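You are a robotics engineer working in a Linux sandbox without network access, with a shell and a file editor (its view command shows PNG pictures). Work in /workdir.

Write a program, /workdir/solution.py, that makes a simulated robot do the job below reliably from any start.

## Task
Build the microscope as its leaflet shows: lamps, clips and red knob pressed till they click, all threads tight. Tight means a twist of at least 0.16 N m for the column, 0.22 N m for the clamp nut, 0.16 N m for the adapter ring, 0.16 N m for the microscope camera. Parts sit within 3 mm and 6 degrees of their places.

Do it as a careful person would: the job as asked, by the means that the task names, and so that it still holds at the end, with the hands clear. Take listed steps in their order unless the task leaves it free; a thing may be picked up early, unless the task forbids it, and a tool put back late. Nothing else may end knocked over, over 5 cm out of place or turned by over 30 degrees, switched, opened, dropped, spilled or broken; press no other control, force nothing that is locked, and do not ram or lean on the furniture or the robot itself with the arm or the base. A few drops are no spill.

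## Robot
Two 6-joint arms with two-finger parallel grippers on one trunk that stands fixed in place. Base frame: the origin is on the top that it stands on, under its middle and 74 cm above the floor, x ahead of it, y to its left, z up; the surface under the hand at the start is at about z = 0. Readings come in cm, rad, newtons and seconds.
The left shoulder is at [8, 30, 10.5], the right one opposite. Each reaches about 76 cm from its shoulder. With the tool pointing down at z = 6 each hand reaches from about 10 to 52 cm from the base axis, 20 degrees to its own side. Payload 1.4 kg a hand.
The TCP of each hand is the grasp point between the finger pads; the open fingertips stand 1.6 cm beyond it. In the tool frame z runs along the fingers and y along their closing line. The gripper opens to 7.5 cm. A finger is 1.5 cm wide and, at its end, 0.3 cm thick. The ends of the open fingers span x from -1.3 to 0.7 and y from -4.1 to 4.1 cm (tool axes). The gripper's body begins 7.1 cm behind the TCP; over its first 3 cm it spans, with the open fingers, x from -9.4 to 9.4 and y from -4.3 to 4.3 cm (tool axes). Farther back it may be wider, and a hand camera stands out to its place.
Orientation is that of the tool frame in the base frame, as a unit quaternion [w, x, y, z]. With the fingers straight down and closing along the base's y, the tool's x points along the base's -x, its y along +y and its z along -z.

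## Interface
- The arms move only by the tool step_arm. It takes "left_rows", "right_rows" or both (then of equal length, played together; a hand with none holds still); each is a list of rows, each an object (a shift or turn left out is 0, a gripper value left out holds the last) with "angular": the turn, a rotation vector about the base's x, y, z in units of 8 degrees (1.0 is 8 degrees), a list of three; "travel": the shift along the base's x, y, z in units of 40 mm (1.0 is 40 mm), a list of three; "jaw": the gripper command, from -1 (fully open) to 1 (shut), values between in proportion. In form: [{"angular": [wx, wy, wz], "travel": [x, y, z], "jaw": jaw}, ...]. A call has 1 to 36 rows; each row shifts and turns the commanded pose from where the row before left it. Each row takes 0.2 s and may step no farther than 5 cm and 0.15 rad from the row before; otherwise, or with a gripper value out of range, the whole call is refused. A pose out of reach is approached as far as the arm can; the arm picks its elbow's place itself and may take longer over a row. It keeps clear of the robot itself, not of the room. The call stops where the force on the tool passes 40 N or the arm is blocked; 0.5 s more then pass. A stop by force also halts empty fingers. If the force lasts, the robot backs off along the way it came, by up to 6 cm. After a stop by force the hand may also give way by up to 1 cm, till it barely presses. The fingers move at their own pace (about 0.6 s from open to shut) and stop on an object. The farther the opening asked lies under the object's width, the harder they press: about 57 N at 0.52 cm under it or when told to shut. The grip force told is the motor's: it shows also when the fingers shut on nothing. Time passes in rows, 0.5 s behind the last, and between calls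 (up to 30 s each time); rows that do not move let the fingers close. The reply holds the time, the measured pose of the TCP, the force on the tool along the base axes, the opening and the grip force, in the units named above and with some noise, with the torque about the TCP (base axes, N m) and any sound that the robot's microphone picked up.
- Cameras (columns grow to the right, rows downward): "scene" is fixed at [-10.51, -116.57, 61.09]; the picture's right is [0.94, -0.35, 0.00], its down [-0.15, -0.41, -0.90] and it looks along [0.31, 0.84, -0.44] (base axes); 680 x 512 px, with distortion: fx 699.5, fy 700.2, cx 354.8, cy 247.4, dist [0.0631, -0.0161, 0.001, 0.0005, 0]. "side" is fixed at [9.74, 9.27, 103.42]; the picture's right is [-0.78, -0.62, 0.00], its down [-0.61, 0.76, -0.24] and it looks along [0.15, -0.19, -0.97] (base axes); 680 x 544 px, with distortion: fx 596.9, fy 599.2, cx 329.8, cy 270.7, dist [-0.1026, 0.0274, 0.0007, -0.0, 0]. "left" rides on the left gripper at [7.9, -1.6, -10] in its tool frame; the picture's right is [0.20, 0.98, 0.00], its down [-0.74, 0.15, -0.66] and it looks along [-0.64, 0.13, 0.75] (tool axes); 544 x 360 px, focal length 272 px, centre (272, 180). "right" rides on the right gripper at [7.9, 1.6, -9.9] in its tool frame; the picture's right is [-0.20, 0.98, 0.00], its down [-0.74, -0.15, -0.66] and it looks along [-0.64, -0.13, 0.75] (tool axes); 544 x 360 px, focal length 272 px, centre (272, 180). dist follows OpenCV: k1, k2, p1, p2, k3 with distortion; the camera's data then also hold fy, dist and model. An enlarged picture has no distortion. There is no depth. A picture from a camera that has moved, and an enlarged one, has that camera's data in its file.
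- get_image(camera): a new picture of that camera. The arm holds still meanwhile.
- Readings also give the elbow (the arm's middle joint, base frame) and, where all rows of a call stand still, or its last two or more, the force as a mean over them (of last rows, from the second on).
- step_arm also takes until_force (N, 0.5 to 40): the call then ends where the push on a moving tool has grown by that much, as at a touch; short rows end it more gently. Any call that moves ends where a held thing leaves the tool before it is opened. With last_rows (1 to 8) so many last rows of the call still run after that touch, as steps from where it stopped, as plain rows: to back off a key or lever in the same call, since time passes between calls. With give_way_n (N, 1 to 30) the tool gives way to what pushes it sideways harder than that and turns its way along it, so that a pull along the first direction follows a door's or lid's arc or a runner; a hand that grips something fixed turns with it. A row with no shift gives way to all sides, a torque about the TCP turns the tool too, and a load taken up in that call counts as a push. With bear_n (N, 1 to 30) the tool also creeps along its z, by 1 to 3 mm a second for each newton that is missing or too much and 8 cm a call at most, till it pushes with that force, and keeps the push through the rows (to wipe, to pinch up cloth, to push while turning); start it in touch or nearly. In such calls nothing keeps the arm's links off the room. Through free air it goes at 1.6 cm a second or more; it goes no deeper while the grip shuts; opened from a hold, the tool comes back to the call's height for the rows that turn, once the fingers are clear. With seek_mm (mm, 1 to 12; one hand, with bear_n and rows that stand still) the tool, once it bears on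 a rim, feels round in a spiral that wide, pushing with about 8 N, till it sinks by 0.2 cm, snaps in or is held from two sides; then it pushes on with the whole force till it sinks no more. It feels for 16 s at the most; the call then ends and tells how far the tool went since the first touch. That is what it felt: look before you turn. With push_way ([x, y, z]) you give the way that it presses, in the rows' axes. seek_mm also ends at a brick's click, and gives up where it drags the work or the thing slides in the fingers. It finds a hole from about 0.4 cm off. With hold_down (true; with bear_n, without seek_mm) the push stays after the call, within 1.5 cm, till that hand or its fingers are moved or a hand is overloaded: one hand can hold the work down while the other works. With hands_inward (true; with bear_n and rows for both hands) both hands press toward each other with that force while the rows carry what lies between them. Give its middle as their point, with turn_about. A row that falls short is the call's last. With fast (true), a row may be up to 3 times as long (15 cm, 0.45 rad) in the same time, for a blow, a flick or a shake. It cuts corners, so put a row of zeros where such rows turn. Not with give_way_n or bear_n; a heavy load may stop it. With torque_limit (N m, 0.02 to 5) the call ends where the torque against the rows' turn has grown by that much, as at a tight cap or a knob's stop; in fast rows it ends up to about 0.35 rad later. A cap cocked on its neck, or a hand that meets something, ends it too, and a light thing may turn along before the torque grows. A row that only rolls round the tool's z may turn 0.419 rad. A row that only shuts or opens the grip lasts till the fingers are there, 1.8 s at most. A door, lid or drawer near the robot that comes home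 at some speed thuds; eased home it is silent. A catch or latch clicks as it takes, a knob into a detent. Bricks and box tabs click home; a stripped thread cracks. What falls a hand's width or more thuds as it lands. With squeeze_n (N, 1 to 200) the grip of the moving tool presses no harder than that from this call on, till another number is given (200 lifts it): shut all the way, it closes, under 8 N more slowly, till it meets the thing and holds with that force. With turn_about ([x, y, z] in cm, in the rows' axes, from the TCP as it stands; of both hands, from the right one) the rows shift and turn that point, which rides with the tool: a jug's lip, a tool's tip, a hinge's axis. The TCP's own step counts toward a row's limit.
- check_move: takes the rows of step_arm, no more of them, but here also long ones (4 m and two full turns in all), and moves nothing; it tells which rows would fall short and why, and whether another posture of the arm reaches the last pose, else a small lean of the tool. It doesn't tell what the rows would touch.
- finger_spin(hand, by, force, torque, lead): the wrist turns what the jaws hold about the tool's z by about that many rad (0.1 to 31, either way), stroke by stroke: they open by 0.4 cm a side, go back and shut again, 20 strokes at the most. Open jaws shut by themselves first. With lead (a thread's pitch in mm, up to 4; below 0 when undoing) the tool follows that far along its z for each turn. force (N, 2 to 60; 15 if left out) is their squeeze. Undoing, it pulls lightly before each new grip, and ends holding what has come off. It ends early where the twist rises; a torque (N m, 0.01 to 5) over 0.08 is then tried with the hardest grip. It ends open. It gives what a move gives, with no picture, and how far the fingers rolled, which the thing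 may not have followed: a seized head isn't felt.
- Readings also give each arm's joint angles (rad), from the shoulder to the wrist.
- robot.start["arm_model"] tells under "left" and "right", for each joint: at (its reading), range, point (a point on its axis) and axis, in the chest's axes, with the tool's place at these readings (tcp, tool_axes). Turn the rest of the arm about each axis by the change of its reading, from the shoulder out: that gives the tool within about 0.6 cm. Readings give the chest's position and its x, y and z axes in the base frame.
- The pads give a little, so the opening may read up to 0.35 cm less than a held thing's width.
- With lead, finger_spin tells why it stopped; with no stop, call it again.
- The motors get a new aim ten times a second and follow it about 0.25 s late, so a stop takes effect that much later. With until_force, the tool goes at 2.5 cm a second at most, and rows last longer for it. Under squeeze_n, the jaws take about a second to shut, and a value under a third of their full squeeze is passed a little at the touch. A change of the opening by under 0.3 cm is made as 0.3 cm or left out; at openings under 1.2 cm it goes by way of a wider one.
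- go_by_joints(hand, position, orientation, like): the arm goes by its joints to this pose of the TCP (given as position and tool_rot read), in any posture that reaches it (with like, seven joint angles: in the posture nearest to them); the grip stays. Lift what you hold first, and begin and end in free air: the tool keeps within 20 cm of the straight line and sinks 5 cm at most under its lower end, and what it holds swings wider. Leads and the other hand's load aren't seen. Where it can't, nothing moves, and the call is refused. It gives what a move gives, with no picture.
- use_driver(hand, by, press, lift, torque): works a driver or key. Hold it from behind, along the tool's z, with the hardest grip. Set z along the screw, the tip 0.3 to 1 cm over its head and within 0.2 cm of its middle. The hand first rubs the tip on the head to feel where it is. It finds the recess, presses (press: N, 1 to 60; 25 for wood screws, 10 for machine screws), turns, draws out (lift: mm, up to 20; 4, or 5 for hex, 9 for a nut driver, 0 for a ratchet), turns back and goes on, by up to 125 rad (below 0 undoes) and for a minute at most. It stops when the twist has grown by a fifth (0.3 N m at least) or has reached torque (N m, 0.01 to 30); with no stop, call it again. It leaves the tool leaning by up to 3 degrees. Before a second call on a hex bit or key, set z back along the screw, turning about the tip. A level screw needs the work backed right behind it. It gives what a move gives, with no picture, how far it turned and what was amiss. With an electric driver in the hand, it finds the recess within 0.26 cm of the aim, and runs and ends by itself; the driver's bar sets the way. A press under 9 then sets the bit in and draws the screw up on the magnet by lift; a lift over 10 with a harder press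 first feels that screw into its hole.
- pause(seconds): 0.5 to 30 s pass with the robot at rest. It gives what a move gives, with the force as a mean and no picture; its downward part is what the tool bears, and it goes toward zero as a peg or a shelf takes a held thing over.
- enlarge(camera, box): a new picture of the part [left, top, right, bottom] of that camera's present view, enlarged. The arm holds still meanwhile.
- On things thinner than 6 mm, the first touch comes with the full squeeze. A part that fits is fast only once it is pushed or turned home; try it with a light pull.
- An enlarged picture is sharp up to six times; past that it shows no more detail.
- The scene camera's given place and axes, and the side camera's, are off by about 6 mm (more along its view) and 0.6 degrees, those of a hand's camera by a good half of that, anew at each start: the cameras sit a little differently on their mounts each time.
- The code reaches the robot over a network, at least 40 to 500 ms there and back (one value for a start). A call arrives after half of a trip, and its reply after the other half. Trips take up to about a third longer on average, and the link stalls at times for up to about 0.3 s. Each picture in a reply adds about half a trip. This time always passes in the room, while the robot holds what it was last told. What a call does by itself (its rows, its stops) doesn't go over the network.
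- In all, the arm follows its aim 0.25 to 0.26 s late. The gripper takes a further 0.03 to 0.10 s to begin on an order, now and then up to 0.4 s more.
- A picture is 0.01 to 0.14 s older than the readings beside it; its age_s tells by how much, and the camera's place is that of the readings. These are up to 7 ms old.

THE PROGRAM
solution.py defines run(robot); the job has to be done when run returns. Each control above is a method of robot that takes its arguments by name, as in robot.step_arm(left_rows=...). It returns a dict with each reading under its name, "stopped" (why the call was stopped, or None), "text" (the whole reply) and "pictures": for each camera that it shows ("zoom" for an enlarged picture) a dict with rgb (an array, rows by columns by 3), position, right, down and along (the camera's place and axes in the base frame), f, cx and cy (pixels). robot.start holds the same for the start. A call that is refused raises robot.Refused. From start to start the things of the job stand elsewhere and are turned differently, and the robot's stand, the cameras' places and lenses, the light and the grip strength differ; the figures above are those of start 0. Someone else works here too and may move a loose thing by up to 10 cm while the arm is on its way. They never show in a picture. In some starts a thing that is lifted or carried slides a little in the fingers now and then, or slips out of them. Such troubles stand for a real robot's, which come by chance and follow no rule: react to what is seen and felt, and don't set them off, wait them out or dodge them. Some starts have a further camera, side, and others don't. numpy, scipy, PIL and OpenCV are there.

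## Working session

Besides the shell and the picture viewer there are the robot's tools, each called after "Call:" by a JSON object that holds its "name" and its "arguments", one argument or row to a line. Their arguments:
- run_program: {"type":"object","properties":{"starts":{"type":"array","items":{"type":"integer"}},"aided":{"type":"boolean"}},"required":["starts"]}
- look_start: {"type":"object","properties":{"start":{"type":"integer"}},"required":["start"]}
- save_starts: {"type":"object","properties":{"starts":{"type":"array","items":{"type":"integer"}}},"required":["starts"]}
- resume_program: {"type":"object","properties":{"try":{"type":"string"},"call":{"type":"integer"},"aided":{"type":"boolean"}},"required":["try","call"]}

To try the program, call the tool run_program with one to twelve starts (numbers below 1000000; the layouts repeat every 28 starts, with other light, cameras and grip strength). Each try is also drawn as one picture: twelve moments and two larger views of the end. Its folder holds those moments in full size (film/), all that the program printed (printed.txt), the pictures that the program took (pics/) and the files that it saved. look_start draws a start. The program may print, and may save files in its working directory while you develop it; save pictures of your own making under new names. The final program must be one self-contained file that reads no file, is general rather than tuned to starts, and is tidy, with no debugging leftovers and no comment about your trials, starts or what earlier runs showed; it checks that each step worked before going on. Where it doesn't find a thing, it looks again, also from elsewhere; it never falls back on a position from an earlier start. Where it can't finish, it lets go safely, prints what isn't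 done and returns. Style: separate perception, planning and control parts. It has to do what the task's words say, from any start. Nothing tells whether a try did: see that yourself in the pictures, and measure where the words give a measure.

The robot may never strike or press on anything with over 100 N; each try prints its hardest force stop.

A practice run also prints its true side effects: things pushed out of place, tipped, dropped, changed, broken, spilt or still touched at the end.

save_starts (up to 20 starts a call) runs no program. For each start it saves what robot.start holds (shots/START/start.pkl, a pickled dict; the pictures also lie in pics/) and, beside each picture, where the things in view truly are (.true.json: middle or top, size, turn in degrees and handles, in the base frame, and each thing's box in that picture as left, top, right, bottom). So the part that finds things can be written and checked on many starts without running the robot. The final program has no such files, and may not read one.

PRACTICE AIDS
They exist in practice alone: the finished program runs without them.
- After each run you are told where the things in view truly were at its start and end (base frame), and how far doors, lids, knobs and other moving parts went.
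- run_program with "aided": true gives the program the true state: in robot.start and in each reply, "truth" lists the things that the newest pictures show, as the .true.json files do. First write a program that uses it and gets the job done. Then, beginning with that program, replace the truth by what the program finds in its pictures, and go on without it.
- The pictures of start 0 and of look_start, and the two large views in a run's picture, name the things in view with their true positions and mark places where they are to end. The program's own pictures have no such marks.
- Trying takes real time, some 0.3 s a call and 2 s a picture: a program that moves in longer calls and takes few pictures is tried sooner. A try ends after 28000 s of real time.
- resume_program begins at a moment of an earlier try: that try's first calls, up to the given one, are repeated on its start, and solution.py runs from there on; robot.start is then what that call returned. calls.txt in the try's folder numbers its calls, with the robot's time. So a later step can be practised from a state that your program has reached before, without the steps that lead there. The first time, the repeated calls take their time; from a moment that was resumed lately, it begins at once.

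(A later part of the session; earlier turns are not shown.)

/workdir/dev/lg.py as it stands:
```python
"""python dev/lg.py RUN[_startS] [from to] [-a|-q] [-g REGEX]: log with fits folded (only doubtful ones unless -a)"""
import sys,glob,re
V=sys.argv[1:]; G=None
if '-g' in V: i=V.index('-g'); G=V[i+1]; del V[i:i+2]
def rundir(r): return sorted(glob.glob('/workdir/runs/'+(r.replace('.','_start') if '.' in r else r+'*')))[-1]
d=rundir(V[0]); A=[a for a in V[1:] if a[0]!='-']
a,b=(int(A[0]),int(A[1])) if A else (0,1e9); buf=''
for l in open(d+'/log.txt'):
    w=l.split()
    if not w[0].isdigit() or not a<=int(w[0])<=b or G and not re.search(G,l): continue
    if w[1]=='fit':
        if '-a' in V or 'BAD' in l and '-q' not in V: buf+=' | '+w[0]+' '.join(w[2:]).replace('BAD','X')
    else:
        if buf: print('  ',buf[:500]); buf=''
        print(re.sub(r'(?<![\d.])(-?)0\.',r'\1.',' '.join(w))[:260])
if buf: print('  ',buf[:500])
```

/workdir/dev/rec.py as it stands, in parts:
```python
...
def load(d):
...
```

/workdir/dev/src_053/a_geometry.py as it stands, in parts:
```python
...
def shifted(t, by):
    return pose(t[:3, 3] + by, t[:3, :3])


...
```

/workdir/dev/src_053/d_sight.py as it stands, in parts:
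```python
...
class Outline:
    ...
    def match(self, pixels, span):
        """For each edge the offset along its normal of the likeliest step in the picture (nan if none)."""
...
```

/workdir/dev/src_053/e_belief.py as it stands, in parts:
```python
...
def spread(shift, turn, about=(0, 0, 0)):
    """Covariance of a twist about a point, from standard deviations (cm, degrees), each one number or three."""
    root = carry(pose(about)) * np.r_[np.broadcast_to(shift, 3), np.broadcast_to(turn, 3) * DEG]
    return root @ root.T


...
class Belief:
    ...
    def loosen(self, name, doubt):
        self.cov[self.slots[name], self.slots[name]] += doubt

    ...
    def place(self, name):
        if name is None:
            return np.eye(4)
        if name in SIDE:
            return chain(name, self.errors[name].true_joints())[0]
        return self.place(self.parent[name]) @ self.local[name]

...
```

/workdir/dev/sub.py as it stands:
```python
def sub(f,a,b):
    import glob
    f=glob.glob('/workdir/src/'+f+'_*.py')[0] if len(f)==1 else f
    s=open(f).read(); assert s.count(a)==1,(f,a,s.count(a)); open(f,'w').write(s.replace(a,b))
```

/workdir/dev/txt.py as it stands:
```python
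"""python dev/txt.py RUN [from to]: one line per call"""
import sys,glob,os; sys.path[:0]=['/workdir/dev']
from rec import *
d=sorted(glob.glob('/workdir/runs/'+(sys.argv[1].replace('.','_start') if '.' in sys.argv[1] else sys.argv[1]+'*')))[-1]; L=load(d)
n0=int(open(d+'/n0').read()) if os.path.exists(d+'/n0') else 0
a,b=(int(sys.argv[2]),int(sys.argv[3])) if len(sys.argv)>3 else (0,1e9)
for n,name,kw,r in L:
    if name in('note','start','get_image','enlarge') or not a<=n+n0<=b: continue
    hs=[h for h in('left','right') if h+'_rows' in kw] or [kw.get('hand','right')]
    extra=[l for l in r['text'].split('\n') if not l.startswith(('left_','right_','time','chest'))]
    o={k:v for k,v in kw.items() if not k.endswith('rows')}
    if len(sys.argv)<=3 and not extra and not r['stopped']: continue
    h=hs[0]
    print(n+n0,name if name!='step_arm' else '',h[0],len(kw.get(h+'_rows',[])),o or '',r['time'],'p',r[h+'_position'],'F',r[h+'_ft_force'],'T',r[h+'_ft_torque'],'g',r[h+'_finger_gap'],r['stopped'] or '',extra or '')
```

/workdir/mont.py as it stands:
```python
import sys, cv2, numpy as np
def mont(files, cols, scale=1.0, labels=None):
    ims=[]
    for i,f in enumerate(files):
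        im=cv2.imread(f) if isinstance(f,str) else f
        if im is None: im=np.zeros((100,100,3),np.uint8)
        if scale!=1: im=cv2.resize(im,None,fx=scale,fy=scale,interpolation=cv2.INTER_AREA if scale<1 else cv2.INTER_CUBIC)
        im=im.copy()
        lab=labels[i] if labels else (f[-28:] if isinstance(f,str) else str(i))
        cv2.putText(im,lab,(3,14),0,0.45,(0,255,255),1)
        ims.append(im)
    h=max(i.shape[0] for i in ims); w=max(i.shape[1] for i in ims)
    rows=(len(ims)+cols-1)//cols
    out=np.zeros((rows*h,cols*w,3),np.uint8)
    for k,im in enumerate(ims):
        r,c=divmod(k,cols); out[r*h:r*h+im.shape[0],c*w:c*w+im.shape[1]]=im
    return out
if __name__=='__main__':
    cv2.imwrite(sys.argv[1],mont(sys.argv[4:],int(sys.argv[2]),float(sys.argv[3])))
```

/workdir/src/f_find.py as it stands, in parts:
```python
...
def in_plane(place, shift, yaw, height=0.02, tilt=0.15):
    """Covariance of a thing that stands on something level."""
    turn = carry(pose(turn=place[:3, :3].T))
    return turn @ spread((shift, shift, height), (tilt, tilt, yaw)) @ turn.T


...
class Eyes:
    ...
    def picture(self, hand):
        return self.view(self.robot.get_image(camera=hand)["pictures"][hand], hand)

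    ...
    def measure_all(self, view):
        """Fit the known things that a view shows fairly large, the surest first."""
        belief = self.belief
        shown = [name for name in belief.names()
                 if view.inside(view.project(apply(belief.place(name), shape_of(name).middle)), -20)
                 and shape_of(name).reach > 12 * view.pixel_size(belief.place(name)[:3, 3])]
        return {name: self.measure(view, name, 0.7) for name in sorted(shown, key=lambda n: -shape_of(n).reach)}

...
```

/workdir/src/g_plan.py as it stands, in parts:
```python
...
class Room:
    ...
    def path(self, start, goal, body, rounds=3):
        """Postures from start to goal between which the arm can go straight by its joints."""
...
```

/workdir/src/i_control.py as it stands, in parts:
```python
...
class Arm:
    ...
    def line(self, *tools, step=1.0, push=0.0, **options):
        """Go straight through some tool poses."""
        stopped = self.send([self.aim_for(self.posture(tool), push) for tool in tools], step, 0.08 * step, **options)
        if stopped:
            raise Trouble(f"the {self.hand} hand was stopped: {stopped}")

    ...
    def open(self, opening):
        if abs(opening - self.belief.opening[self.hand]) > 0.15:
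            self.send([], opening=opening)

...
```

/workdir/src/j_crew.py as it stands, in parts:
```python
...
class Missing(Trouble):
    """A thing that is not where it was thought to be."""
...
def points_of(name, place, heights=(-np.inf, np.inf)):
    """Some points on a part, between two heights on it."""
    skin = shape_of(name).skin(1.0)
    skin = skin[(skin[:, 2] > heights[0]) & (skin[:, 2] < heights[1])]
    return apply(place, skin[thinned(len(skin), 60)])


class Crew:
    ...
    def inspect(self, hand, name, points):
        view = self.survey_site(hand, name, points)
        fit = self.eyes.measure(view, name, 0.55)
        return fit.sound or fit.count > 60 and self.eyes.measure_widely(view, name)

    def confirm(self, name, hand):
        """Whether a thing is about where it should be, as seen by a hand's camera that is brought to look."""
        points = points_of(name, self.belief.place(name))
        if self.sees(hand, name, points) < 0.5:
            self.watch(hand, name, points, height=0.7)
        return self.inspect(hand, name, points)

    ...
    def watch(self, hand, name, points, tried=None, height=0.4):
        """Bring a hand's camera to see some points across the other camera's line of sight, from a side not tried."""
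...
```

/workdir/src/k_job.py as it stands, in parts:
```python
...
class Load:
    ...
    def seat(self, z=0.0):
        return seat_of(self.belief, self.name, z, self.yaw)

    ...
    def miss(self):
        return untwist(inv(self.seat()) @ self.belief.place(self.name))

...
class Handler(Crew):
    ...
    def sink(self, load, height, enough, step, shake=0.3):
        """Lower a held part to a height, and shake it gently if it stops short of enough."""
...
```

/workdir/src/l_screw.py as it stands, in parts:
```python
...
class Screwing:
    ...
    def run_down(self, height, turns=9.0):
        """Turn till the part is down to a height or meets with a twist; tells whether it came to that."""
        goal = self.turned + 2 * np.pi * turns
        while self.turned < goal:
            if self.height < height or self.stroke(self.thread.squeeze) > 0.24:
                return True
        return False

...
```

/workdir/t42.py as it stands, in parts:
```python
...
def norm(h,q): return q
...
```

```bash
cd /workdir && python dev/lg.py 053.54 1095 1157 -q | cut -c1-90 | tr '\n' ';'; echo; python dev/lg.py 053.54 1340 1480 -q | grep -v "turn 9.60 \.[01]\|turn 9.60 -" | cut -c1-90 | tr '\n' ';'; echo; for d in runs/053_start* runs/046_start*; do echo -n "$d "; awk '/SAVED lens/{f=1} /SAVED adapter/{f=2} /SAVED camera/{f=0} f==1 && / turn /{a+=$3} f==2 && / turn /{if($3>15 && !p){c+=$3} if($3<15 && $3>0){p=1; r+=$3}} END{print a/360, c/360, r/360}' $d/log.txt; done
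```

```text
1095 END camera [ .03 .04 .26 -.14 .39 . ];1095 RATCHET .00 96.00 88.00 300.00;1095 TURN camera right 56.00 114.00 2.80;1104 turn 48.49 .03 [-.6 -1.4 . ] 1.67 .25 4.78;1107 turn 89.94 -.01 [ .2 -.6 1. ] 1.49 .24 4.78;1110 turn 90.96 .03 [-.1 -.3 1.6] 1.12 .26 4.78;1113 turn 90.66 .11 [ .2 -3.6 .3] .70 .20 4.78;1116 turn 90.34 .06 [ .6 -.4 1.4] .78 .37 4.78;1119 turn 90.73 .05 [-.9 -1.3 1.5] .42 .30 4.78;1122 turn 89.79 .07 [ .2 -3.1 -.2] .04 .26 4.78;1125 turn 90.14 .01 [-.1 -1. 3. ] .02 .32 4.78;1128 turn 89.96 .06 [ .1 -.3 1.2] -.11 .32 4.78;1131 turn 91.00 -.01 [-.1 -1. .7] -.30 .26 4.78;1134 turn 89.27 .02 [ .5 -.1 .6] -.48 .14 4.78;1137 turn 90.70 .08 [ 1.1 -2.7 -.7] -.74 .11 4.78;1142 turn 97.05 -.02 [ .5 -1.1 1.2] -.33 -.14 4.80;1147 turn -25.17 .08 [-1.4 .5 1.5] -.43 -.08 4.78;1149 TAKE lens left 88.00 300.00 6.20 (0, 0);1157 at grasp [ .03 -.02 .02 -.1 -.02 .02];
1340 width 4.30 4.40;1353 turn -96.00 .07 [-1.8 -.2 -.3] -.48 -.05 4.78;1354 width 4.33 4.40;1354 TROUBLE the camera doesn't get tight;1354 SAVED trouble1354 wall 4011 cpu 258;1360 RATCHET .00 96.00 88.00 300.00;1360 TURN camera right 49.00 108.00 2.80;1369 turn 105.25 .04 [ .3 -1.6 1.2] .05 .06 4.78;1372 turn 90.56 .03 [ 1.2 -.6 . ] .32 .05 4.78;1375 turn 90.24 .02 [.1 . 1.2] .14 .04 4.78;1378 turn 90.52 .09 [.2 .9 3.6] -.14 .02 4.78;1381 turn 90.03 .07 [-.4 -.8 .3] -.48 .01 4.78;1384 turn 90.45 .06 [.5 .2 1.8] -.55 -.00 4.78;1387 turn -18.12 .02 [-1.9 -.6 .6] -.79 .03 4.78;1389 TAKE lens left 88.00 300.00 6.20 (0, 0);1395 at grasp [ .05 .04 .03 . -.5 -.25];1396 width 4.35 4.40;1398 turn 9.60 .23 [-.1 -.2 2.4] -.50 .04 4.78;1399 turn 9.60 .29 [ 1. -.6 3.8] -.50 .04 4.78;1400 turn 9.60 .30 [ .4 -.1 2.9] -.50 .04 4.78;1401 turn 9.60 .47 [ 1. -.2 2.1] -.50 .04 4.78;1404 turn -48.00 .03 [-.7 -.5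 .3] -.50 .04 4.78;1405 width 4.35 4.40;1406 turn 9.60 .22 [ 2.2 -.5 4. ] -.50 .04 4.78;1407 turn 9.60 .55 [ .6 -1.7 1. ] -.50 .04 4.78;1417 askew 84.60;1418 turn 84.60 -.02 [-.9 -1.3 -.4] -1.20 .05 4.78;1420 askew .44;1427 ARMS [-.64 -.17 3.45] [.23 .22 .43];1431 ARMS [-.62 -.25 3.93] [.17 .16 .36];1433 TAKE screen bracket right -16.07 .00 -1.10 (13.5, .88);1441 at grasp [-.1 .03 .04 .26 -.18 .11];1442 width 1.70 1.76;1444 remeasured right 1 [-.05 -.31 .16 -1.53 .04 4.95];1447 remeasured left 1 [-.01 -.02 .01 -.19 -.09 4.53];1449 squaring [-. -.02 -. -.17 -.14 4.47];1457 squaring [-.03 -.03 -.11 -.17 -.18 .12];1460 ARMS [-2.48 -3.96] [.22 .21];1460 SWING focus arm .00;1462 TAKE focus arm left 81.93 64.58 .80 (0, -10.0);1470 at grasp [-.12 -.03 .07 .14 -.2 -.02];1471 width 5.12 5.20;1473 remeasured left 1 [-.03 -.13 .01 .07 -.22 -4.1 ];1475 remeasured right 0 [-.03 -.13 .01 .07 -.22 -4.1 ];1477 squaring [-.01 -.05 .01 .06 -.29 -4.08];
runs/053_start23 4.33333 4.46636 0.211111
runs/053_start24 4.4 0 0.235139
runs/053_start25 0 0 0
runs/053_start28 4.55 4.41814 0.368722
runs/053_start29 4.4 4.397 0.171583
runs/053_start30 4.33333 4.36792 0.186667
runs/053_start42 3.66667 4.34822 0.194417
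runs/053_start43 4.55 4.33969 0.186667
runs/053_start44 3.3 4.39631 0.16
runs/053_start47 4.55 4.41406 0.2385
runs/053_start54 3.15 3.16397 3.92
runs/053_start55 0 0 0
runs/046_start12 3.33333 4.43067 0.207111
runs/046_start13 3.15 4.39178 0.2375
runs/046_start14 0 0 0
runs/046_start15 0 0 0
runs/046_start16 0 0 0
runs/046_start17 4.33333 2.39156 2.69333
runs/046_start18 4.2 4.42006 0.300056
runs/046_start20 3.85 4.44603 0.195
runs/046_start21 4.4 4.33061 0.221833
runs/046_start22 4.33333 4.42428 0.221111
```

```bash
cd /workdir && cat > e8.py <<'EOF'
import sys; sys.path.insert(0,'dev')
from sub import sub
sub('l','''    def run_down(self, height, turns=9.0):
        """Turn till the part is down to a height or meets with a twist; tells whether it came to that."""
''','''    def run_down(self, turns):
        """Make some turns, or fewer if the part meets with a twist; tells whether it did."""
''')
sub('l','if self.height < height or self.stroke','if self.stroke')
sub('l','self.run_down(-np.inf)','self.run_down(9)')
sub('m','screwing.run_down(-0.05, 4.3)','screwing.run_down(4.3)')
sub('m','ratchet.run_down(-0.05, 4.3 if','ratchet.run_down(4.3 if')
EOF
python e8.py; python dev/lg.py 053.29 113 215 | cut -c1-200 | head -70
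```

```text
114 TAKE clip 1 right 21.00 66.00 .42 (0, 0)
    | 115r tray 183 0.69/2.8 X | 115r clip 2 110 0.69/2.2 X
122 at grasp [-.06 .02 .08 .09 -.06 -.11]
123 width .94 1.14
125 in hand True [-.09 .04 .19 -1.14 .47 -1.68] force [-.5 -.1 -1.5]
    | 128r tray 141 0.66/0.7 X | 128r column 24 0.79/0.7 X | 128r plate 143 0.37/2.3 X | 128r clip 1 123 0.69/2.4 X | 128r clip 2 16 0.56/0.2 X | 129r plate 152 0.39/2.3 X
129 remeasured right 1 [ .29 -.1 1.75 -3.7 -.09 -1.65]
    | 131l base 300 0.67/1.8 X | 131l monitor 15 1.00/0.9 X | 131l plate 46 0.50/1.8 X | 131l clip 1 18 0.20/0.6 X
132 remeasured left 1 [ .23 -.2 1.8 -5.07 .62 -2.35]
    | 134l clip 1 226 0.13/0.7 X | 134l clip 1 250 0.63/2.2 X | 135r plate 184 0.42/0.2 X
136 aligned [ .06 -.04 .94 .13 -.52 .22]
137 lowered .00 [-.05 .03 .88 .51 -.12 .33] [. 3.4 6.1]
138 nudged [-.06 -.06 .49 .65 .07 .44] [1.55 1.39 4.5 ]
139 wiggled [-.01 -.04 .26 .73 -.06 .56] [-.8 -.1 2.5]
    | 141r tray 118 0.68/0.7 X | 141r plate 179 0.33/1.1 X | 141r clip 2 20 0.86/0.2 X
142 remeasured right 1 [ .02 -.25 1.14 -2.37 -1.32 4.82]
    | 143l focus arm 20 0.84/0.3 X | 143l monitor 17 0.71/0.6 X | 143l plate 38 0.67/0.3 X | 143l clip 1 17 0.54/0.3 X | 144l plate 289 0.58/2.6 X | 144l clip 1 242 0.37/1.3 X
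144 remeasured left 1 [ .05 -.23 1.05 1.29 -.96 4.58]
    | 146l plate 289 0.60/2.7 X
149 aligned [ .04 .06 1.19 .05 -.1 .27]
150 lowered .00 [ .03 .07 .8 . -.14 .17] [.7 1.1 6.5]
151 nudged [ .02 .08 .72 .09 -.01 .06] [-.51 -.34 7.8 ]
152 wiggled [ .02 .01 .72 -.22 -.13 .08] [-.1 -.1 4.9]
    | 154r plate 170 0.42/0.5 X | 154r clip 1 115 0.68/1.9 X | 154r clip 2 14 0.48/0.1 X | 154r washer 17 1.00/0.5 X
155 remeasured right 1 [ .02 .17 1.39 -.98 .21 -1. ]
158 remeasured left 1 [ .02 .2 1.35 -.77 -.14 -.37]
163 aligned [ .02 -. 1.01 -.04 -.12 -.01]
164 lowered .00 [ .01 . .29 .2 .21 -.01] [.3 .8 .8]
165 nudged [-.02 -.06 .21 .2 .21 .11] [1.06 .97 3.87]
166 wiggled [-.02 .01 .23 .39 .15 .2 ] [.5 1.2 4.7]
    | 168r lamp 1 26 0.66/0.4 X | 168r plate 139 0.63/0.5 X | 168r clip 2 14 0.72/0.2 X | 168r washer 16 1.00/0.4 X
169 remeasured right 1 [-.1 -.13 1.24 -1.18 -.59 .39]
    | 171l lamp 1 19 0.71/0.2 X | 172l plate 198 0.32/1.1 X
172 remeasured left 1 [-.07 -.09 1.2 -1.09 -.6 .57]
172 TROUBLE the clip 1 doesn't go in
172 SAVED trouble172 wall 435 cpu 62
    | 176r tray 128 0.67/0.9 X | 176r lamp 1 29 0.69/0.4 X | 176r plate 133 0.61/1.2 X | 176r clip 2 14 0.72/0.0 X | 176r washer 16 1.00/0.2 X
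177 remeasured right 1 [-.15 -.07 1.53 -.72 -.6 .9 ]
    | 179l plate 41 0.53/0.3 X | 179l clip 1 14 0.43/0.4 X | 180l clip 1 251 0.40/1.8 X
180 remeasured left 1 [-.31 .08 1.53 -1.3 .32 .97]
185 aligned [ .01 .04 1.14 -.01 -.05 -.13]
186 lowered .00 [-.12 .05 .75 .18 .23 -.11] [.9 .5 4.2]
187 nudged [-.04 -.06 .1 .22 .1 -.06] [-.09 -.21 1.05]
189 squaring [-.02 -.02 .04 .34 -.15 -.08]
192 let go [-.02 -.02 .04 .34 -.15 -.08]
    | 194r plate 217 0.48/1.1 X
194 END clip 1 [ .03 -.02 -.06 .73 . 1.51]
194 SAVED clip 1 wall 465 cpu 66
196 TAKE clip 2 right 21.00 66.00 .42 (0, 0)
201 at grasp [ .06 -.03 -.04 -.01 .01 -.26]
202 width .94 1.14
204 in hand True [ .07 .09 -.04 .96 -.35 .39] force [ 3.3 -.8 -.3]
    | 206r plate 79 0.47/1.7 X | 206r washer 33 0.64/0.5 X
207 remeasured right 1 [ .19 .16 1.92 .4 .36 -1.4 ]
    | 209l base 300 0.65/2.5 X | 209l monitor 21 1.00/0.9 X | 209l clip 1 15 0.39/0.2 X | 209l clip 2 15 0.83/0.1 X
210 remeasured left 1 [ .22 .1 1.88 -.29 -.18 -1.68]
214 aligned [-.02 -.01 .93 -.34 .01 -.03]
215 lowered .00 [-.03 -.01 .16 .04 .12 .39] [ .3 -.2 1.3]
```

```bash
cd /workdir && cat > e8.py <<'EOF'
import sys; sys.path.insert(0,'dev')
from sub import sub
sub('k','max(end + 0.2, gate - 0.5), 0.25, shake)','max(end + 0.2, gate - 0.5, 0.3), 0.25, shake)')
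sub('m','''        return (np.linalg.norm(miss[:3]) if part.is_poised else miss[2]) < 0.25 and abs(miss[5]) < 3 * DEG and (
            part.joint != "click" or name in self.clicked)
''','''        off = np.linalg.norm(miss[:3]) + 3 * np.hypot(*miss[3:5]) if part.is_poised else miss[2]
        return off < 0.25 and abs(miss[5]) < 3 * DEG and (part.joint != "click" or name in self.clicked)
''')
EOF
python e8.py; python dev/lg.py 053.30 180 262 -q| cut -c1-120 | tr '\n' ';'; echo; echo;  python dev/lg.py 053.30 560 780 -q| cut -c1-120 | tr '\n' ';'
```

```text
181 END clip 1 [ .01 .04 -.06 .45 .04 -.18];181 SAVED clip 1 wall 456 cpu 70;183 TAKE clip 2 right 14.00 90.00 .42 (0, 0);191 at grasp [-.01 .02 .1 -.13 .08 -.08];192 width .96 1.14;194 in hand True [ .01 -.06 .21 1.37 -.14 .01] force [ 1.3 -1.2 -1.5];197 remeasured right 1 [ .11 .09 1.79 -.88 .58 -.4 ];200 remeasured left 1 [ .12 .06 1.78 -.81 .55 -.28];204 aligned [-.03 .04 .91 -.06 -.09 .1 ];205 lowered .00 [-.01 .02 .8 .48 .31 .11] [-.2 -.4 7.6];206 nudged [ .02 -.02 .74 .67 .45 .11] [-.42 -.52 9.01];207 wiggled [ .01 .01 .78 .72 .05 -.02] [ .1 -.4 5.4];210 remeasured right 1 [-.03 -.07 1.28 .86 -.06 .19];212 remeasured left 1 [-.03 -.05 1.26 .26 -.97 .13];217 aligned [-.03 -.02 1.05 -.16 .24 .09];218 lowered .00 [-.06 .15 .78 .26 .52 .09] [-.4 .3 5.2];219 nudged [-.07 .12 .71 .17 .45 .14] [.22 .05 7.48];220 wiggled [-.15 .02 .72 -.26 .66 .59] [ 1.2 -.1 4.1];223 remeasured right 1 [-.05 .06 1.51 1.66 .29 .23];226 remeasured left 1 [-.08 . 1.54 .16 -.24 .16];229 aligned [-.04 .03 1.3 -.03 -.41 .02];230 lowered .00 [-.1 .2 .82 .4 .22 -.05] [-.6 .2 5.4];231 nudged [-.05 .18 .77 .67 .68 .12] [-.78 -.26 5.83];232 wiggled [-.11 .13 .8 -.38 .83 .23] [1.9 .4 4.7];235 remeasured right 1 [ .05 .03 1.26 -.03 .36 .01];238 remeasured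 left 1 [-.02 .03 1.43 -.77 .9 .05];238 TROUBLE the clip 2 doesn't go in;238 SAVED trouble238 wall 556 cpu 82;243 remeasured right 1 [ .25 .02 1.46 .62 -.18 -.53];246 remeasured left 1 [ .26 -.1 1.49 -.15 -.71 -.52];252 aligned [-. .04 1.1 -.23 .3 -.21];253 lowered .00 [-.13 .29 .7 .67 .76 .05] [.8 .6 2.3];254 nudged [-.04 .2 .51 .47 .54 .04] [ .34 -.03 3.51];255 wiggled [-.01 .27 .13 .28 .68 .21] [.8 .8 1.6];257 squaring [-. .35 .15 .48 .46 .13];258 push 10 [.56 1.68 6.32] [ .03 .31 -.1 .25 .67 .21] True None;262 let go [.02 .44 .05 .48 .82 .09];

560 TAKE focus arm right 35.00 108.00 2.00 (0, 0);568 at grasp [ .02 -.01 .09 .06 -.03 -.03];569 width 3.39 3.60;571 in hand True [.01 .07 .11 2.15 .5 .71] force [-1.9 -1. -4.1];574 remeasured right 1 [-.05 .24 8.5 5.13 2.49 -.48];577 remeasured left 1 [-.06 .18 8.5 4.95 2.41 -.45];585 aligned [ .11 .11 6.34 .37 .58 -.18];588 aligned [ .05 .02 6.24 .22 .36 -.04];589 lowered 4.69 [ .03 .04 4.75 -.15 .16 -.03] [2.9 3.6 1.6];590 lowered 3.16 [ .05 .04 2.91 -.51 -.08 -.09] [3.3 2.5 1.1];591 lowered 1.58 [ .05 .06 1.35 -.64 -.17 -.1 ] [4. 2.8 1.7];592 lowered .00 [-.03 .07 .21 -.11 .17 -.02] [1.9 .9 .4];594 squaring [-. .01 .14 -.26 .03 -.03];597 let go [-. .01 .14 -.26 .03 -.03];599 END focus arm [ .04 .06 .03 -.03 -.38 -.13];599 SAVED focus arm wall 1154 cpu 143;602 TAKE screen bracket right 28.00 180.00 .25 (12, 0);608 at grasp [ .08 -.03 .03 -.09 -.04 .02];609 width 2.20 2.30;611 in hand False [-.05 .01 .1 .13 -.01 -.06] force [-6.2 -5.4 -1.1];611 DETOUR [20.15 8.77 11.38] -97.34 63.00;614 remeasured right 0 [-16.64 -20.86 -9.17 2.76 -12.94 -3.95];614 TROUBLE the screen bracket is not where it should be;614 SAVED trouble614 wall 1197 cpu 155;616 DETOUR [21.6 2.26 12.45] -88.72 60.93;619 remeasured right 0 [-10.58 -19. -7.31 .95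 -5.41 3.73];619 TROUBLE the screen bracket is not where it should be;619 SAVED trouble619 wall 1213 cpu 160;621 DETOUR [16.17 .46 14.39] -71.32 63.86;624 remeasured right 0 [ -8.43 -24.33 -5.43 -.39 4.67 21.01];624 TROUBLE the screen bracket is not where it should be;624 SAVED trouble624 wall 1226 cpu 164;626 DETOUR [19.67 .36 13.22] -99.51 61.79;629 remeasured right 1 [ -8.18 -20.86 -7.08 -3.05 -2.16 -7.43];631 TAKE screen bracket left 61.79 25.75 .25 (0, 0);638 at grasp [-.05 .04 .04 -.23 -.23 .07];639 width 3.31 3.40;645 remeasured left 1 [ .07 -.3 4.12 -1.25 .68 .47];648 remeasured right 1 [ .03 -.25 4.19 -.7 .76 .55];654 aligned [.01 .03 2.09 .22 .21 .09];655 lowered .69 [-.07 .1 1.17 .69 -.25 .23] [ 1.1 -1. 1.8];656 nudged [-.15 -.05 .57 .24 .07 .06] [ .7 -1.69 .29];657 lowered .00 [-.05 -.01 .27 .51 -.31 -.28] [ .1 -.2 -.5];659 squaring [-.07 .01 .17 .3 -.25 -.37];662 let go [-.07 .01 .17 .3 -.25 -.37];664 END screen bracket [-.07 .01 -.04 -.83 -1.02 -.14];664 SAVED screen bracket wall 1298 cpu 173;666 TAKE washer right 35.00 84.00 -.30 (0, 0);672 at grasp [-.06 -.03 .06 .16 -.01 -.04];673 width 2.87 3.00;675 in hand True [ .01 .01 .13 -.32 .27 .06] force [ .5 1.3 -1.3];679 remeasured right 1 [-. -.14 3.27 .08 -.14 -.49];682 remeasured left 1 [-.07 -.17 3.19 -.07 -.06 -.4 ];687 aligned [ .02 . 2.32 .39 .02 -.04];688 lowered .90 [ .01 -.02 1.62 1.19 . -.03] [1.3 1.9 4.6];689 nudged [-.02 -.12 .78 -.24 .07 .06] [-.18 -.31 .51];692 let go [-.02 -.12 .78 -.24 .07 .06];694 END washer [ .05 .02 -.19 1.69 -1.52 .01];694 SAVED washer wall 1350 cpu 177;696 TAKE nut left 21.00 12.00 .50 (0, 0);701 at grasp [ .04 -.01 -.07 .2 -.18 -.07];702 width 3.48 3.60;704 in hand True [ .03 .06 .1 1.43 .65 -.12] force [ .9 . -1.7];704 DETOUR [24. 10. .] -60.00 None;707 remeasured left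 1 [-18.35 -16.91 -18.24 1.11 .06 33.57];709 aside [ .05 .1 .08 .3 -.17 .09];716 TAKE nut right 35.00 120.00 .50 (0, 0);724 at grasp [ .08 -.01 .14 .03 -.08 . ];725 width 3.45 3.60;727 in hand True [-.02 -.01 .3 -.43 .69 .02] force [-.1 . -1. ];730 remeasured right 1 [-.17 -.27 2.22 -.79 -.76 1.16];733 remeasured left 1 [-.16 -.32 2.17 -.77 -.6 1.33];738 aligned [ .04 .07 1.86 .13 .09 -.1 ];739 lowered .65 [-.09 .01 .77 .01 .31 -.27] [3. .7 3.1];742 let go [-.09 .01 .77 .01 .31 -.27];744 END nut [-.01 -.01 .81 .23 .75 . ];746 TROUBLE no free path for the right arm;746 SAVED trouble746 wall 1447 cpu 201;751 TAKE screen bracket right 49.00 180.00 -1.10 (13.5, .88);757 at grasp [ .02 -.01 .09 .26 -.35 -.26];758 width 1.71 1.76;760 remeasured right 1 [-.19 .04 .28 1.81 5.11 -2.45];763 remeasured left 1 [-.09 .05 .31 1.76 5.11 -2.44];769 squaring [ .03 .01 .18 -.17 .01 .19];769 TURN nut left 56.00 90.00 .50;777 turn 90.00 .10 [-1.7 1.3 .9] .00 .80 3.45;780 turn 90.00 .11 [-3.5 .3 .1] .00 .76 3.51;
```

```bash
cd /workdir && python dev/lg.py 053.30 610 629 -a | cut -c1-330 | grep -o "[0-9]*[lr] screen bracket[^|]*" | tr '\n' ';'; python dev/ov.py 053.30 611 614 619 629
```

```text
611r screen bracket 300 0.49/1.6 X ;611r screen bracket 300 0.48/0.9 X;613r screen bracket 294 0.77/1.4 ;614r screen bracket 300 0.52/1.3 X ;614r screen bracket 300 0.50/0.2 X;618r screen bracket 288 0.66/0.8 X ;623r screen bracket 282 0.53/1.0 X ;624r screen bracket 300 0.53/1.1 X ;624r screen bracket 286 0.37/1.1 X;628r screen bracket 275 0.82/0.8 ;
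```

View /workdir/v/a.png

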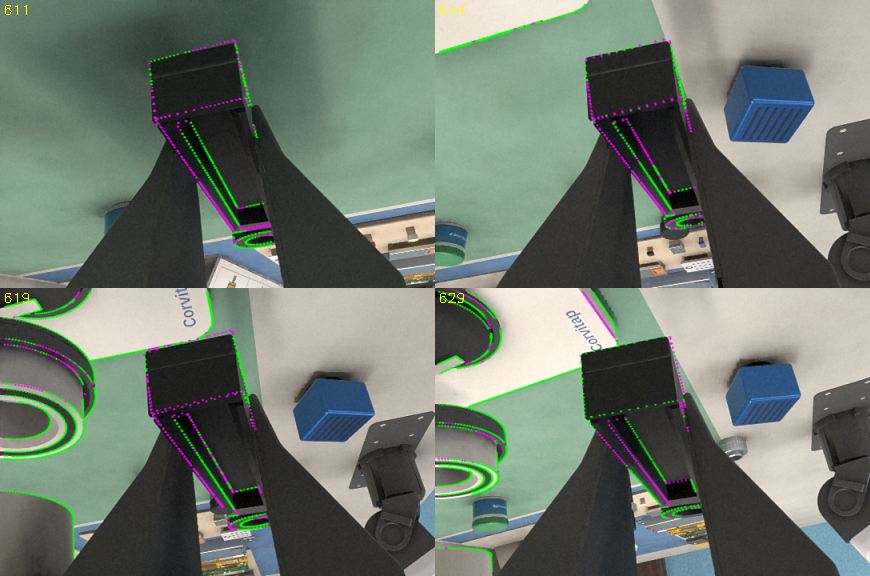

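```bash
cd /workdir && cat > e8.py <<'EOF'
import sys; sys.path.insert(0,'dev')
from sub import sub
sub('k','for shake in (0.3, 0.45, 0.6):','for shake in (0.4, 0.75, 1.1):')
sub('k','def sink(self, load, height, enough, step, shake=0.3):','def sink(self, load, height, enough, step, shake=0.4):')
sub('i','''        circle = [radius * np.array([np.cos(a), np.sin(a), 0]) for a in np.arange(13) * np.pi / 3]
        self.line(*[shifted(tool, by) for by in circle], tool, push=push, rest=1)
''','''        """Feel round in a widening spiral."""
        radii = np.arange(0.2, radius, 0.8 * radius ** 0.5 / 36)
        spiral = [r * np.array([np.cos(i), np.sin(i), 0]) for i, r in enumerate(radii)]
        self.line(*[shifted(tool, by) for by in spiral], tool, push=push, step=1.5, rest=1)
''')
sub('k','''        self.remeasure(load, points_of(name, place), [load.hand])
''','''        self.glance(load, points_of(name, place))
''')
sub('k','''        self.remeasure(load, points_of(load.name, place), [load.hand])
''','''        self.glance(load, points_of(load.name, place))
''')
sub('k','''    def remeasure(self, load, points, hands=None, tried=None):
        """Measure afresh how a part sits in the hand after it was carried, with both cameras if need be."""
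        belief, name = self.belief, load.name
        belief.loosen(name, spread(0.1, 2.0, load.grip.middle))
        belief.loosen("base", in_plane(belief.place("base"), 0.1, 0.4))
        points = np.vstack([points, points_of(name, belief.place(name))])
        seen, self.eyes.seen, self.eyes.missed = [], set(), set()
        for hand in hands or (load.hand, OTHER[load.hand]):
            if hand == load.hand:
                self.eyes.measure_all(self.eyes.picture(hand))
            else:
                self.watch(hand, name, points, tried)
            seen.append(self.inspect(hand, name, points))
            log("remeasured", hand, int(seen[-1]), load.miss() * SHOW)
        if not any(seen):
            raise Missing(name)
        if not hands and "base" in self.eyes.missed - self.eyes.seen and not self.confirm("base", OTHER[load.hand]):
            raise Missing("base")
''','''    def glance(self, load, points):
        """Measure afresh how a part sits in the hand after it was carried; tells whether it was made out."""
        belief = self.belief
        belief.loosen(load.name, spread(0.1, 2.0, load.grip.middle))
        belief.loosen("base", in_plane(belief.place("base"), 0.1, 0.4))
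        self.eyes.measure_all(self.eyes.picture(load.hand))
        return self.inspect(load.hand, load.name, points)

    def remeasure(self, load, points, tried=None):
        """Measure a held part and some points of the work with both cameras."""
        name, other = load.name, OTHER[load.hand]
        points = np.vstack([points, points_of(name, self.belief.place(name))])
        self.eyes.seen, self.eyes.missed = set(), set()
        seen = self.glance(load, points)
        log("remeasured", load.hand, int(seen), load.miss() * SHOW)
        self.watch(other, name, points, tried)
        if not self.inspect(other, name, points) and not seen:
            raise Missing(name)
        log("remeasured", other, load.miss() * SHOW)
        if "base" in self.eyes.missed - self.eyes.seen and not self.confirm("base", other):
            raise Missing("base")
''')
sub('k','load.seat(gate)), tried=tried)','load.seat(gate)), tried)')
EOF
python e8.py; python - <<'EOF'
import numpy as np
for r in (.4,.75,1.1): print(len(np.arange(0.2, r, 0.8 * r ** 0.5 / 36)))
EOF
python dev/lg.py 053.28 418 450 | cut -c1-160; python dev/lg.py 053.28 505 530 -q | cut -c1-220;  python dev/lg.py 053.24 225 250 -q | cut -c1-220; python dev/lg.py 053.24 795 815 -q | cut -c1-220
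```

```text
15
29
39
    | 418r lamp 1 18 0.96/0.6 X
418 END collar [ .02 -.02 -.01 -.71 -.29 . ]
418 SAVED collar wall 885 cpu 107
420 TAKE lamp bracket right 42.00 132.00 .25 (0, 0)
    | 421r clip 1 35 0.46/1.1 X | 422r clip 1 35 0.49/0.5 X | 424r collar 19 0.95/0.5 X
428 at grasp [-1.25 .3 -.31 -.77 -1.98 .82]
429 width .00 3.40
430 TROUBLE the lamp bracket is not between the fingers as it should be
430 SAVED trouble430 wall 901 cpu 110
435 TAKE lamp bracket right 46.93 88.58 .25 (0, 0)
    | 436r base 277 0.52/1.7 X | 436r ring light 64 0.62/1.6 X | 437r base 273 0.53/1.2 X | 437r lamp bracket 300 0.00/0.0 X | 437r lamp bracket 300 0.03/1.8 X
437 TROUBLE the lamp bracket is not where it should be
437 SAVED trouble437 wall 911 cpu 112
    | 440r base 276 0.60/2.6 X | 440r screen bracket 272 0.67/2.1 X | 440r ring light 61 0.62/1.3 X
440 looking for lamp bracket [28.97 9.68 . ]
    | 443l column 17 0.82/0.0 X
444 sighting lamp bracket 444 .72 .56 .81 [35.31 15.05]
444 looking for lamp bracket [29.86 13.4 .46]
    | 446l ring light 15 0.87/0.3 X | 446l plate 34 0.52/0.7 X
446 looking for lamp bracket [22 24 0]
    | 448l ring light 41 0.66/0.3 X
448 looking for lamp bracket [38 24 0]
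    | 450l lens 228 0.69/1.4 X
450 looking for lamp bracket [22 8 0]
505 lowered 11.19 [ .01 -.01 11.79 .37 .38 -.17] [-.5 -.2 .7]
506 nudged [ .01 -.19 10.78 -.7 -.14 .04] [3.7 1.55 1.88]
507 lowered 9.23 [-.05 -.12 9.21 -.62 -.09 -.01] [-.9 .4 -.5]
508 lowered 7.68 [-.03 -.1 7.77 -.12 .11 -.03] [ .8 .2 -.4]
509 lowered 6.13 [-.07 -.06 6.44 .05 .21 -.04] [2.3 .9 1. ]
511 squaring [-.04 -.07 6.44 .07 .19 -.05]
514 let go [-.04 -.07 6.44 .07 .19 -.05]
516 END lamp bracket [-.01 .02 -.03 1.04 .03 -.05]
516 SAVED lamp bracket wall 1125 cpu 175
518 TAKE spacer left 56.00 348.00 2.60 (0, 0)
521 TROUBLE the left hand was stopped: the arm would meet the robot's body
521 SAVED trouble521 wall 1136 cpu 178
525 TAKE spacer left 53.93 292.58 2.60 (0, 0)
225 squaring [ .01 -.02 .27 . .36 .02]
226 push 10 [.29 .09 9.16] [ .03 -.2 -.03 -.63 .33 .14] False None
227 push 15 [ .17 -.21 13.47] [ .08 -.32 -.13 -.9 .16 .12] False None
228 push 20 [-.37 -.23 18.62] [ .16 -.39 -.2 -.77 -.19 .32] False None
229 push 24 [-.28 -.12 21.39] [ .31 -.51 -.41 -1.11 -.52 .33] False None
231 push 28 [-.89 -.94 22.79] [ .43 -.55 -.99 -1.31 -1.34 1.12] True None
235 let go [ . .03 -.03 .22 .15 .44]
237 END lamp 1 [ .02 .02 .02 .13 -.18 .07]
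237 SAVED lamp 1 wall 611 cpu 78
237 TROUBLE no way to take the lamp 2
237 SAVED trouble237 wall 618 cpu 83
243 TAKE lamp 2 right 25.93 100.58 .95 (0, 0)
249 at grasp [ .06 -.01 .07 -.14 .16 .1 ]
250 width 1.36 1.50
796 END lens [ .05 .01 .08 -.09 .02 . ]
796 SAVED lens wall 2392 cpu 190
799 TAKE adapter right 35.00 84.00 .25 (0, 0)
802 TROUBLE the right hand was stopped: the arm would meet the other arm
802 SAVED trouble802 wall 2403 cpu 192
810 TROUBLE the right arm was stopped on its way: the arm would meet the other arm
810 SAVED trouble810 wall 2419 cpu 195
```

```bash
cd /workdir && python dev/txt.py 053.28 422 431 | cut -c1-330; python dev/txt.py 053.24 799 811 | cut -c1-330;  python dev/ov.py 053.28 422 424 436 444
```

```text
423  r 3  708.9 p [33.29, 6.05, 2.19] F [-1.1, -0.6, 0.2] T [-0.02, 0.02, 0.02] g 4.72  ["right joints allow a turn about the tool's z of: [1.92, -2.269]"]
425  r 4  710.6 p [35.11, 7.59, 1.78] F [-1.1, -1.9, 1.7] T [0.03, 0.01, -0.05] g 4.72  ["right joints allow a turn about the tool's z of: [1.92, -2.269]"]
426  r 2  711.6 p [35.3, 7.89, 1.76] F [-1.0, 0.0, 4.7] T [0.07, 0.04, -0.02] g 4.72  ["right joints allow a turn about the tool's z of: [1.92, -2.269]"]
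427  r 2  712.5 p [35.26, 7.88, 1.73] F [-0.9, -0.8, 3.8] T [0.11, 0.0, 0.01] g 4.72  ["right joints allow a turn about the tool's z of: [1.92, -2.269]"]
428  r 1  713.5 p [35.15, 7.99, 1.75] F [1.4, 2.7, 4.6] T [0.09, 0.08, 0.1] g 4.72  ["right joints allow a turn about the tool's z of: [1.92, -2.269]"]
429  r 1 {'squeeze_n': 200} 714.7 p [34.66, 7.23, 0.67] F [-1.1, -1.3, 4.1] T [0.11, -0.03, -0.01] g 0.0  ["right joints allow a turn about the tool's z of: [1.92, -2.269]"]
430  r 1  715.8 p [33.96, 7.93, 0.76] F [-0.9, 0.2, 1.8] T [0.02, -0.06, 0.01] g 4.71  ["right joints allow a turn about the tool's z of: [1.92, -2.269]"]
431  l 1  716.6 p [37.27, 7.16, 30.69] F [0.0, 0.0, 0.2] T [0.0, 0.03, -0.01] g 3.09  ["left joints allow a turn about the tool's z of: [1.571, -2.443]"]
799  r 23  1567.9 p [14.86, 25.8, 6.58] F [0.1, -1.0, 0.7] T [-0.02, 0.01, -0.01] g 4.88  ["right joints allow a turn about the tool's z of: [1.745, 0.0]"]
802  r 3  1570.5 p [14.86, 25.87, 6.16] F [0.9, -1.9, -0.3] T [-0.02, -0.01, -0.05] g 4.88  ['right hand out of reach, approached as far as the arm can: row 1 (row 1: the arm would meet the other arm; short by 0.7 cm and 0.0 rad)', "right joints allow a turn about the tool's z of: [1.745, 0.0]"]
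803  l 1  1571.7 p [6.82, 51.26, 21.83] F [0.0, -0.9, -0.9] T [-0.01, -0.03, -0.02] g 4.32  ["left joints allow a turn about the tool's z of: [2.094, -0.524]"]
804  l 3  1573.3 p [6.8, 50.27, 24.09] F [-0.5, -0.9, 0.0] T [-0.03, -0.02, 0.01] g 4.32  ["left joints allow a turn about the tool's z of: [1.396, -0.524]"]
805  r 1  1574.5 p [14.83, 25.9, 6.17] F [0.3, 0.2, -0.7] T [-0.01, -0.02, 0.01] g 4.88  ["right joints allow a turn about the tool's z of: [1.745, 0.0]"]
806  r 8  1577.1 p [13.91, 19.31, 8.34] F [-0.6, 5.1, 1.1] T [-0.05, 0.02, -0.02] g 4.88  ["right joints allow a turn about the tool's z of: [2.094, -0.349]"]
807  l 30  1586.0 p [26.49, 35.18, 21.63] F [1.8, -1.4, 3.0] T [-0.01, 0.06, 0.07] g 4.32  ["left joints allow a turn about the tool's z of: [2.094, -2.269]"]
808  r 35  1593.5 p [16.64, 27.18, 9.41] F [0.3, 0.8, 0.3] T [-0.03, 0.05, 0.01] g 4.88  ['right hand out of reach, approached as far as the arm can: row 29 (row 29: the arm would meet the other arm; short by 0.4 cm and 0.0 rad)', "right joints allow a turn about the tool's z of: [1.047, 0.0]"]
809  l 1  1594.8 p [26.37, 35.07, 21.54] F [-0.8, 0.5, -1.3] T [0.02, -0.02, 0.04] g 4.32  ["left joints allow a turn about the tool's z of: [0.175, -0.175]"]
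810  r 7  1596.1 p [16.58, 27.23, 9.26] F [1.1, -1.6, 0.4] T [-0.03, 0.01, 0.02] g 4.88  ['right hand out of reach, approached as far as the arm can: row 1 (row 1: the arm would meet the other arm; short by 0.4 cm and 0.017 rad)', "right joints allow a turn about the tool's z of: [1.047, 0.0]"]
811  l 1  1597.3 p [26.37, 35.08, 21.54] F [-1.0, 0.4, -0.6] T [0.01, 0.01, 0.01] g 4.32  ["left joints allow a turn about the tool's z of: [0.0, 0.0]"]
```

View /workdir/v/a.png

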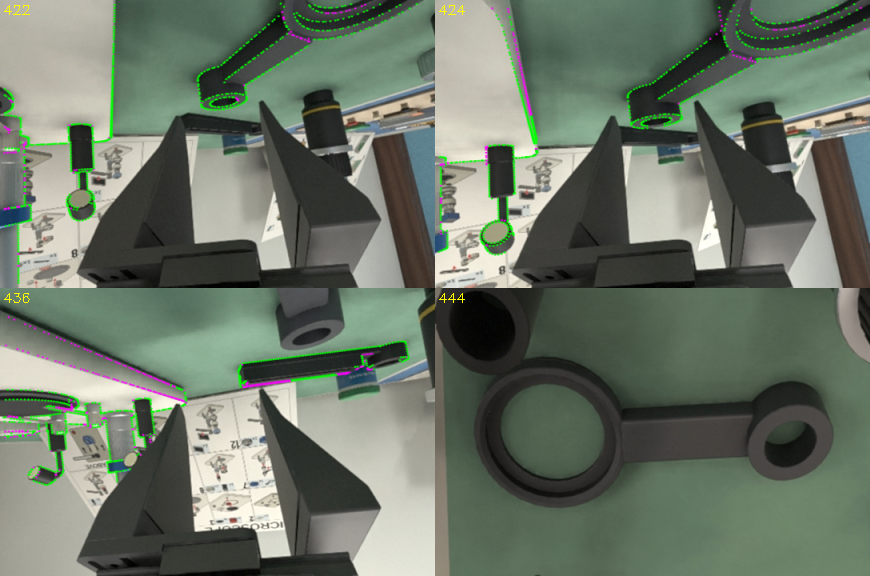

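```bash
cd /workdir && python - <<'EOF'
import glob,re,numpy as np
A=[]
for d in sorted(glob.glob('runs/046_*')+glob.glob('runs/053_*')):
    last=''
    for l in open(d+'/log.txt'):
        if ' TAKE ' in l: last=l.strip()
        m=re.match(r'(\d+) at grasp \[(.*)\]',l)
        if m:
            v=np.array(m[2].split(),float); A.append(np.linalg.norm(v[:3]))
            if A[-1]>.3: print(d[5:],m[1],v[:3],last)
print(len(A),np.percentile(A,[50,90,99]))
EOF
python dev/lg.py 053.23 905 925 -q | cut -c1-200;  python dev/lg.py 053.23 1060 1130 -q | cut -c1-120 | tr '\n' ';'; echo; python dev/lg.py 053.43 1100 1135 -q | cut -c1-120 | tr '\n' ';'
```

```text
046_start13 402 [-0.7   0.01  0.17] 394 TAKE collar right 35.00 84.00 0.25 (0, 0)
053_start25 592 [ 0.11 -0.06  0.28] 584 TAKE nut right 42.00 24.00 0.50 (0, 0)
053_start28 428 [-1.25  0.3  -0.31] 420 TAKE lamp bracket right 42.00 132.00 0.25 (0, 0)
053_start54 533 [-0.5   0.16  0.24] 525 TAKE collar right 35.00 72.00 0.25 (0, 0)
053_start55 402 [-0.27 -0.09  0.13] 394 TAKE lamp bracket right 35.00 132.00 0.25 (0, 0)
494 [0.09460407 0.17720045 0.29813824]
907 turn 120.00 .03 [.7 .1 1.4] -.93 .04 3.53
910 turn 120.00 -.00 [-.8 -1.1 2.5] -1.91 -.16 3.49
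913 SAVED adapter wall 2388 cpu 220
916 TAKE camera right 35.00 180.00 2.00 (0, 0)
919 TROUBLE the right hand was stopped: the arm would meet the other arm
919 SAVED trouble919 wall 2395 cpu 222
925 TAKE camera left -44.07 .00 2.00 (0, 0)
1062 ARMS [-1.16 -1.62 -3.76] [.16 .15 .35];1064 TAKE screen bracket right 25.93 180.00 -1.10 (13.5, .88);1072 at grasp [-.07 -.06 .05 -.08 -.19 -.11];1073 width 1.68 1.76;1075 remeasured right 0 [-.04 .13 .04 -.13 .06 -3.59];1078 remeasured left 1 [-.09 -.23 .14 -5.27 -.54 -2.53];1080 squaring [ .03 -.02 .01 -.54 .03 6.01];1084 squaring [ .01 -.01 . -.24 .02 .21];1087 ARMS [1.93 2.13] [.24 .23];1087 SWING focus arm .00;1087 TROUBLE no way to take the focus arm;1087 SAVED trouble1087 wall 2981 cpu 264;1098 ARMS [2.23 2.19 .32] [.19 .18 .49];1102 ARMS [2.25 2.2 .37] [.14 .13 .39];1104 TAKE screen bracket right 63.86 180.00 -1.10 (13.5, .88);1110 at grasp [ .05 -.02 .03 .05 -.01 -.12];1111 width 1.70 1.76;1113 remeasured right 1 [ .02 . -.02 2.67 .09 .61];1116 remeasured left 1 [.03 .03 .03 2.73 .24 .7 ];1118 squaring [ .01 -.01 .02 2.12 .3 .81];1126 squaring [-.02 -.03 .01 1.21 .17 -.08];1129 ARMS [1.41 1.13] [.22 .2 ];1129 SWING focus arm .00;
1102 ARMS [-.58 -.3 .17] [.18 .15 .37];1102 SAVED camera wall 3958 cpu 262;1103 TAKE monitor right -7.00 .00 2.50 (4.3, 0);1110 at grasp [ .02 -.07 -.01 -.04 .19 .13];1111 width 1.35 1.40;1113 in hand True [-.01 .56 .2 4.73 -1.94 .47] force [ .3 -.5 -2. ];1113 DETOUR [ 18.35 -11.42 8.82] -72.40 77.00;1116 remeasured right 0 [ -8.8 -20.06 -11.49 -2.01 22.6 17.38];1116 TROUBLE the monitor is not where it should be;1116 SAVED trouble1116 wall 3990 cpu 273;1118 DETOUR [17.17 -6.27 7.83] -74.52 74.93;1122 remeasured right 1 [-13.57 -21.85 -12.92 -6.58 23.33 16.54];1124 TAKE monitor left 74.93 .00 5.40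 (-4.3, 0);1130 at grasp [-.03 .03 -.11 -.1 .1 .16];1131 width 1.33 1.40;
```

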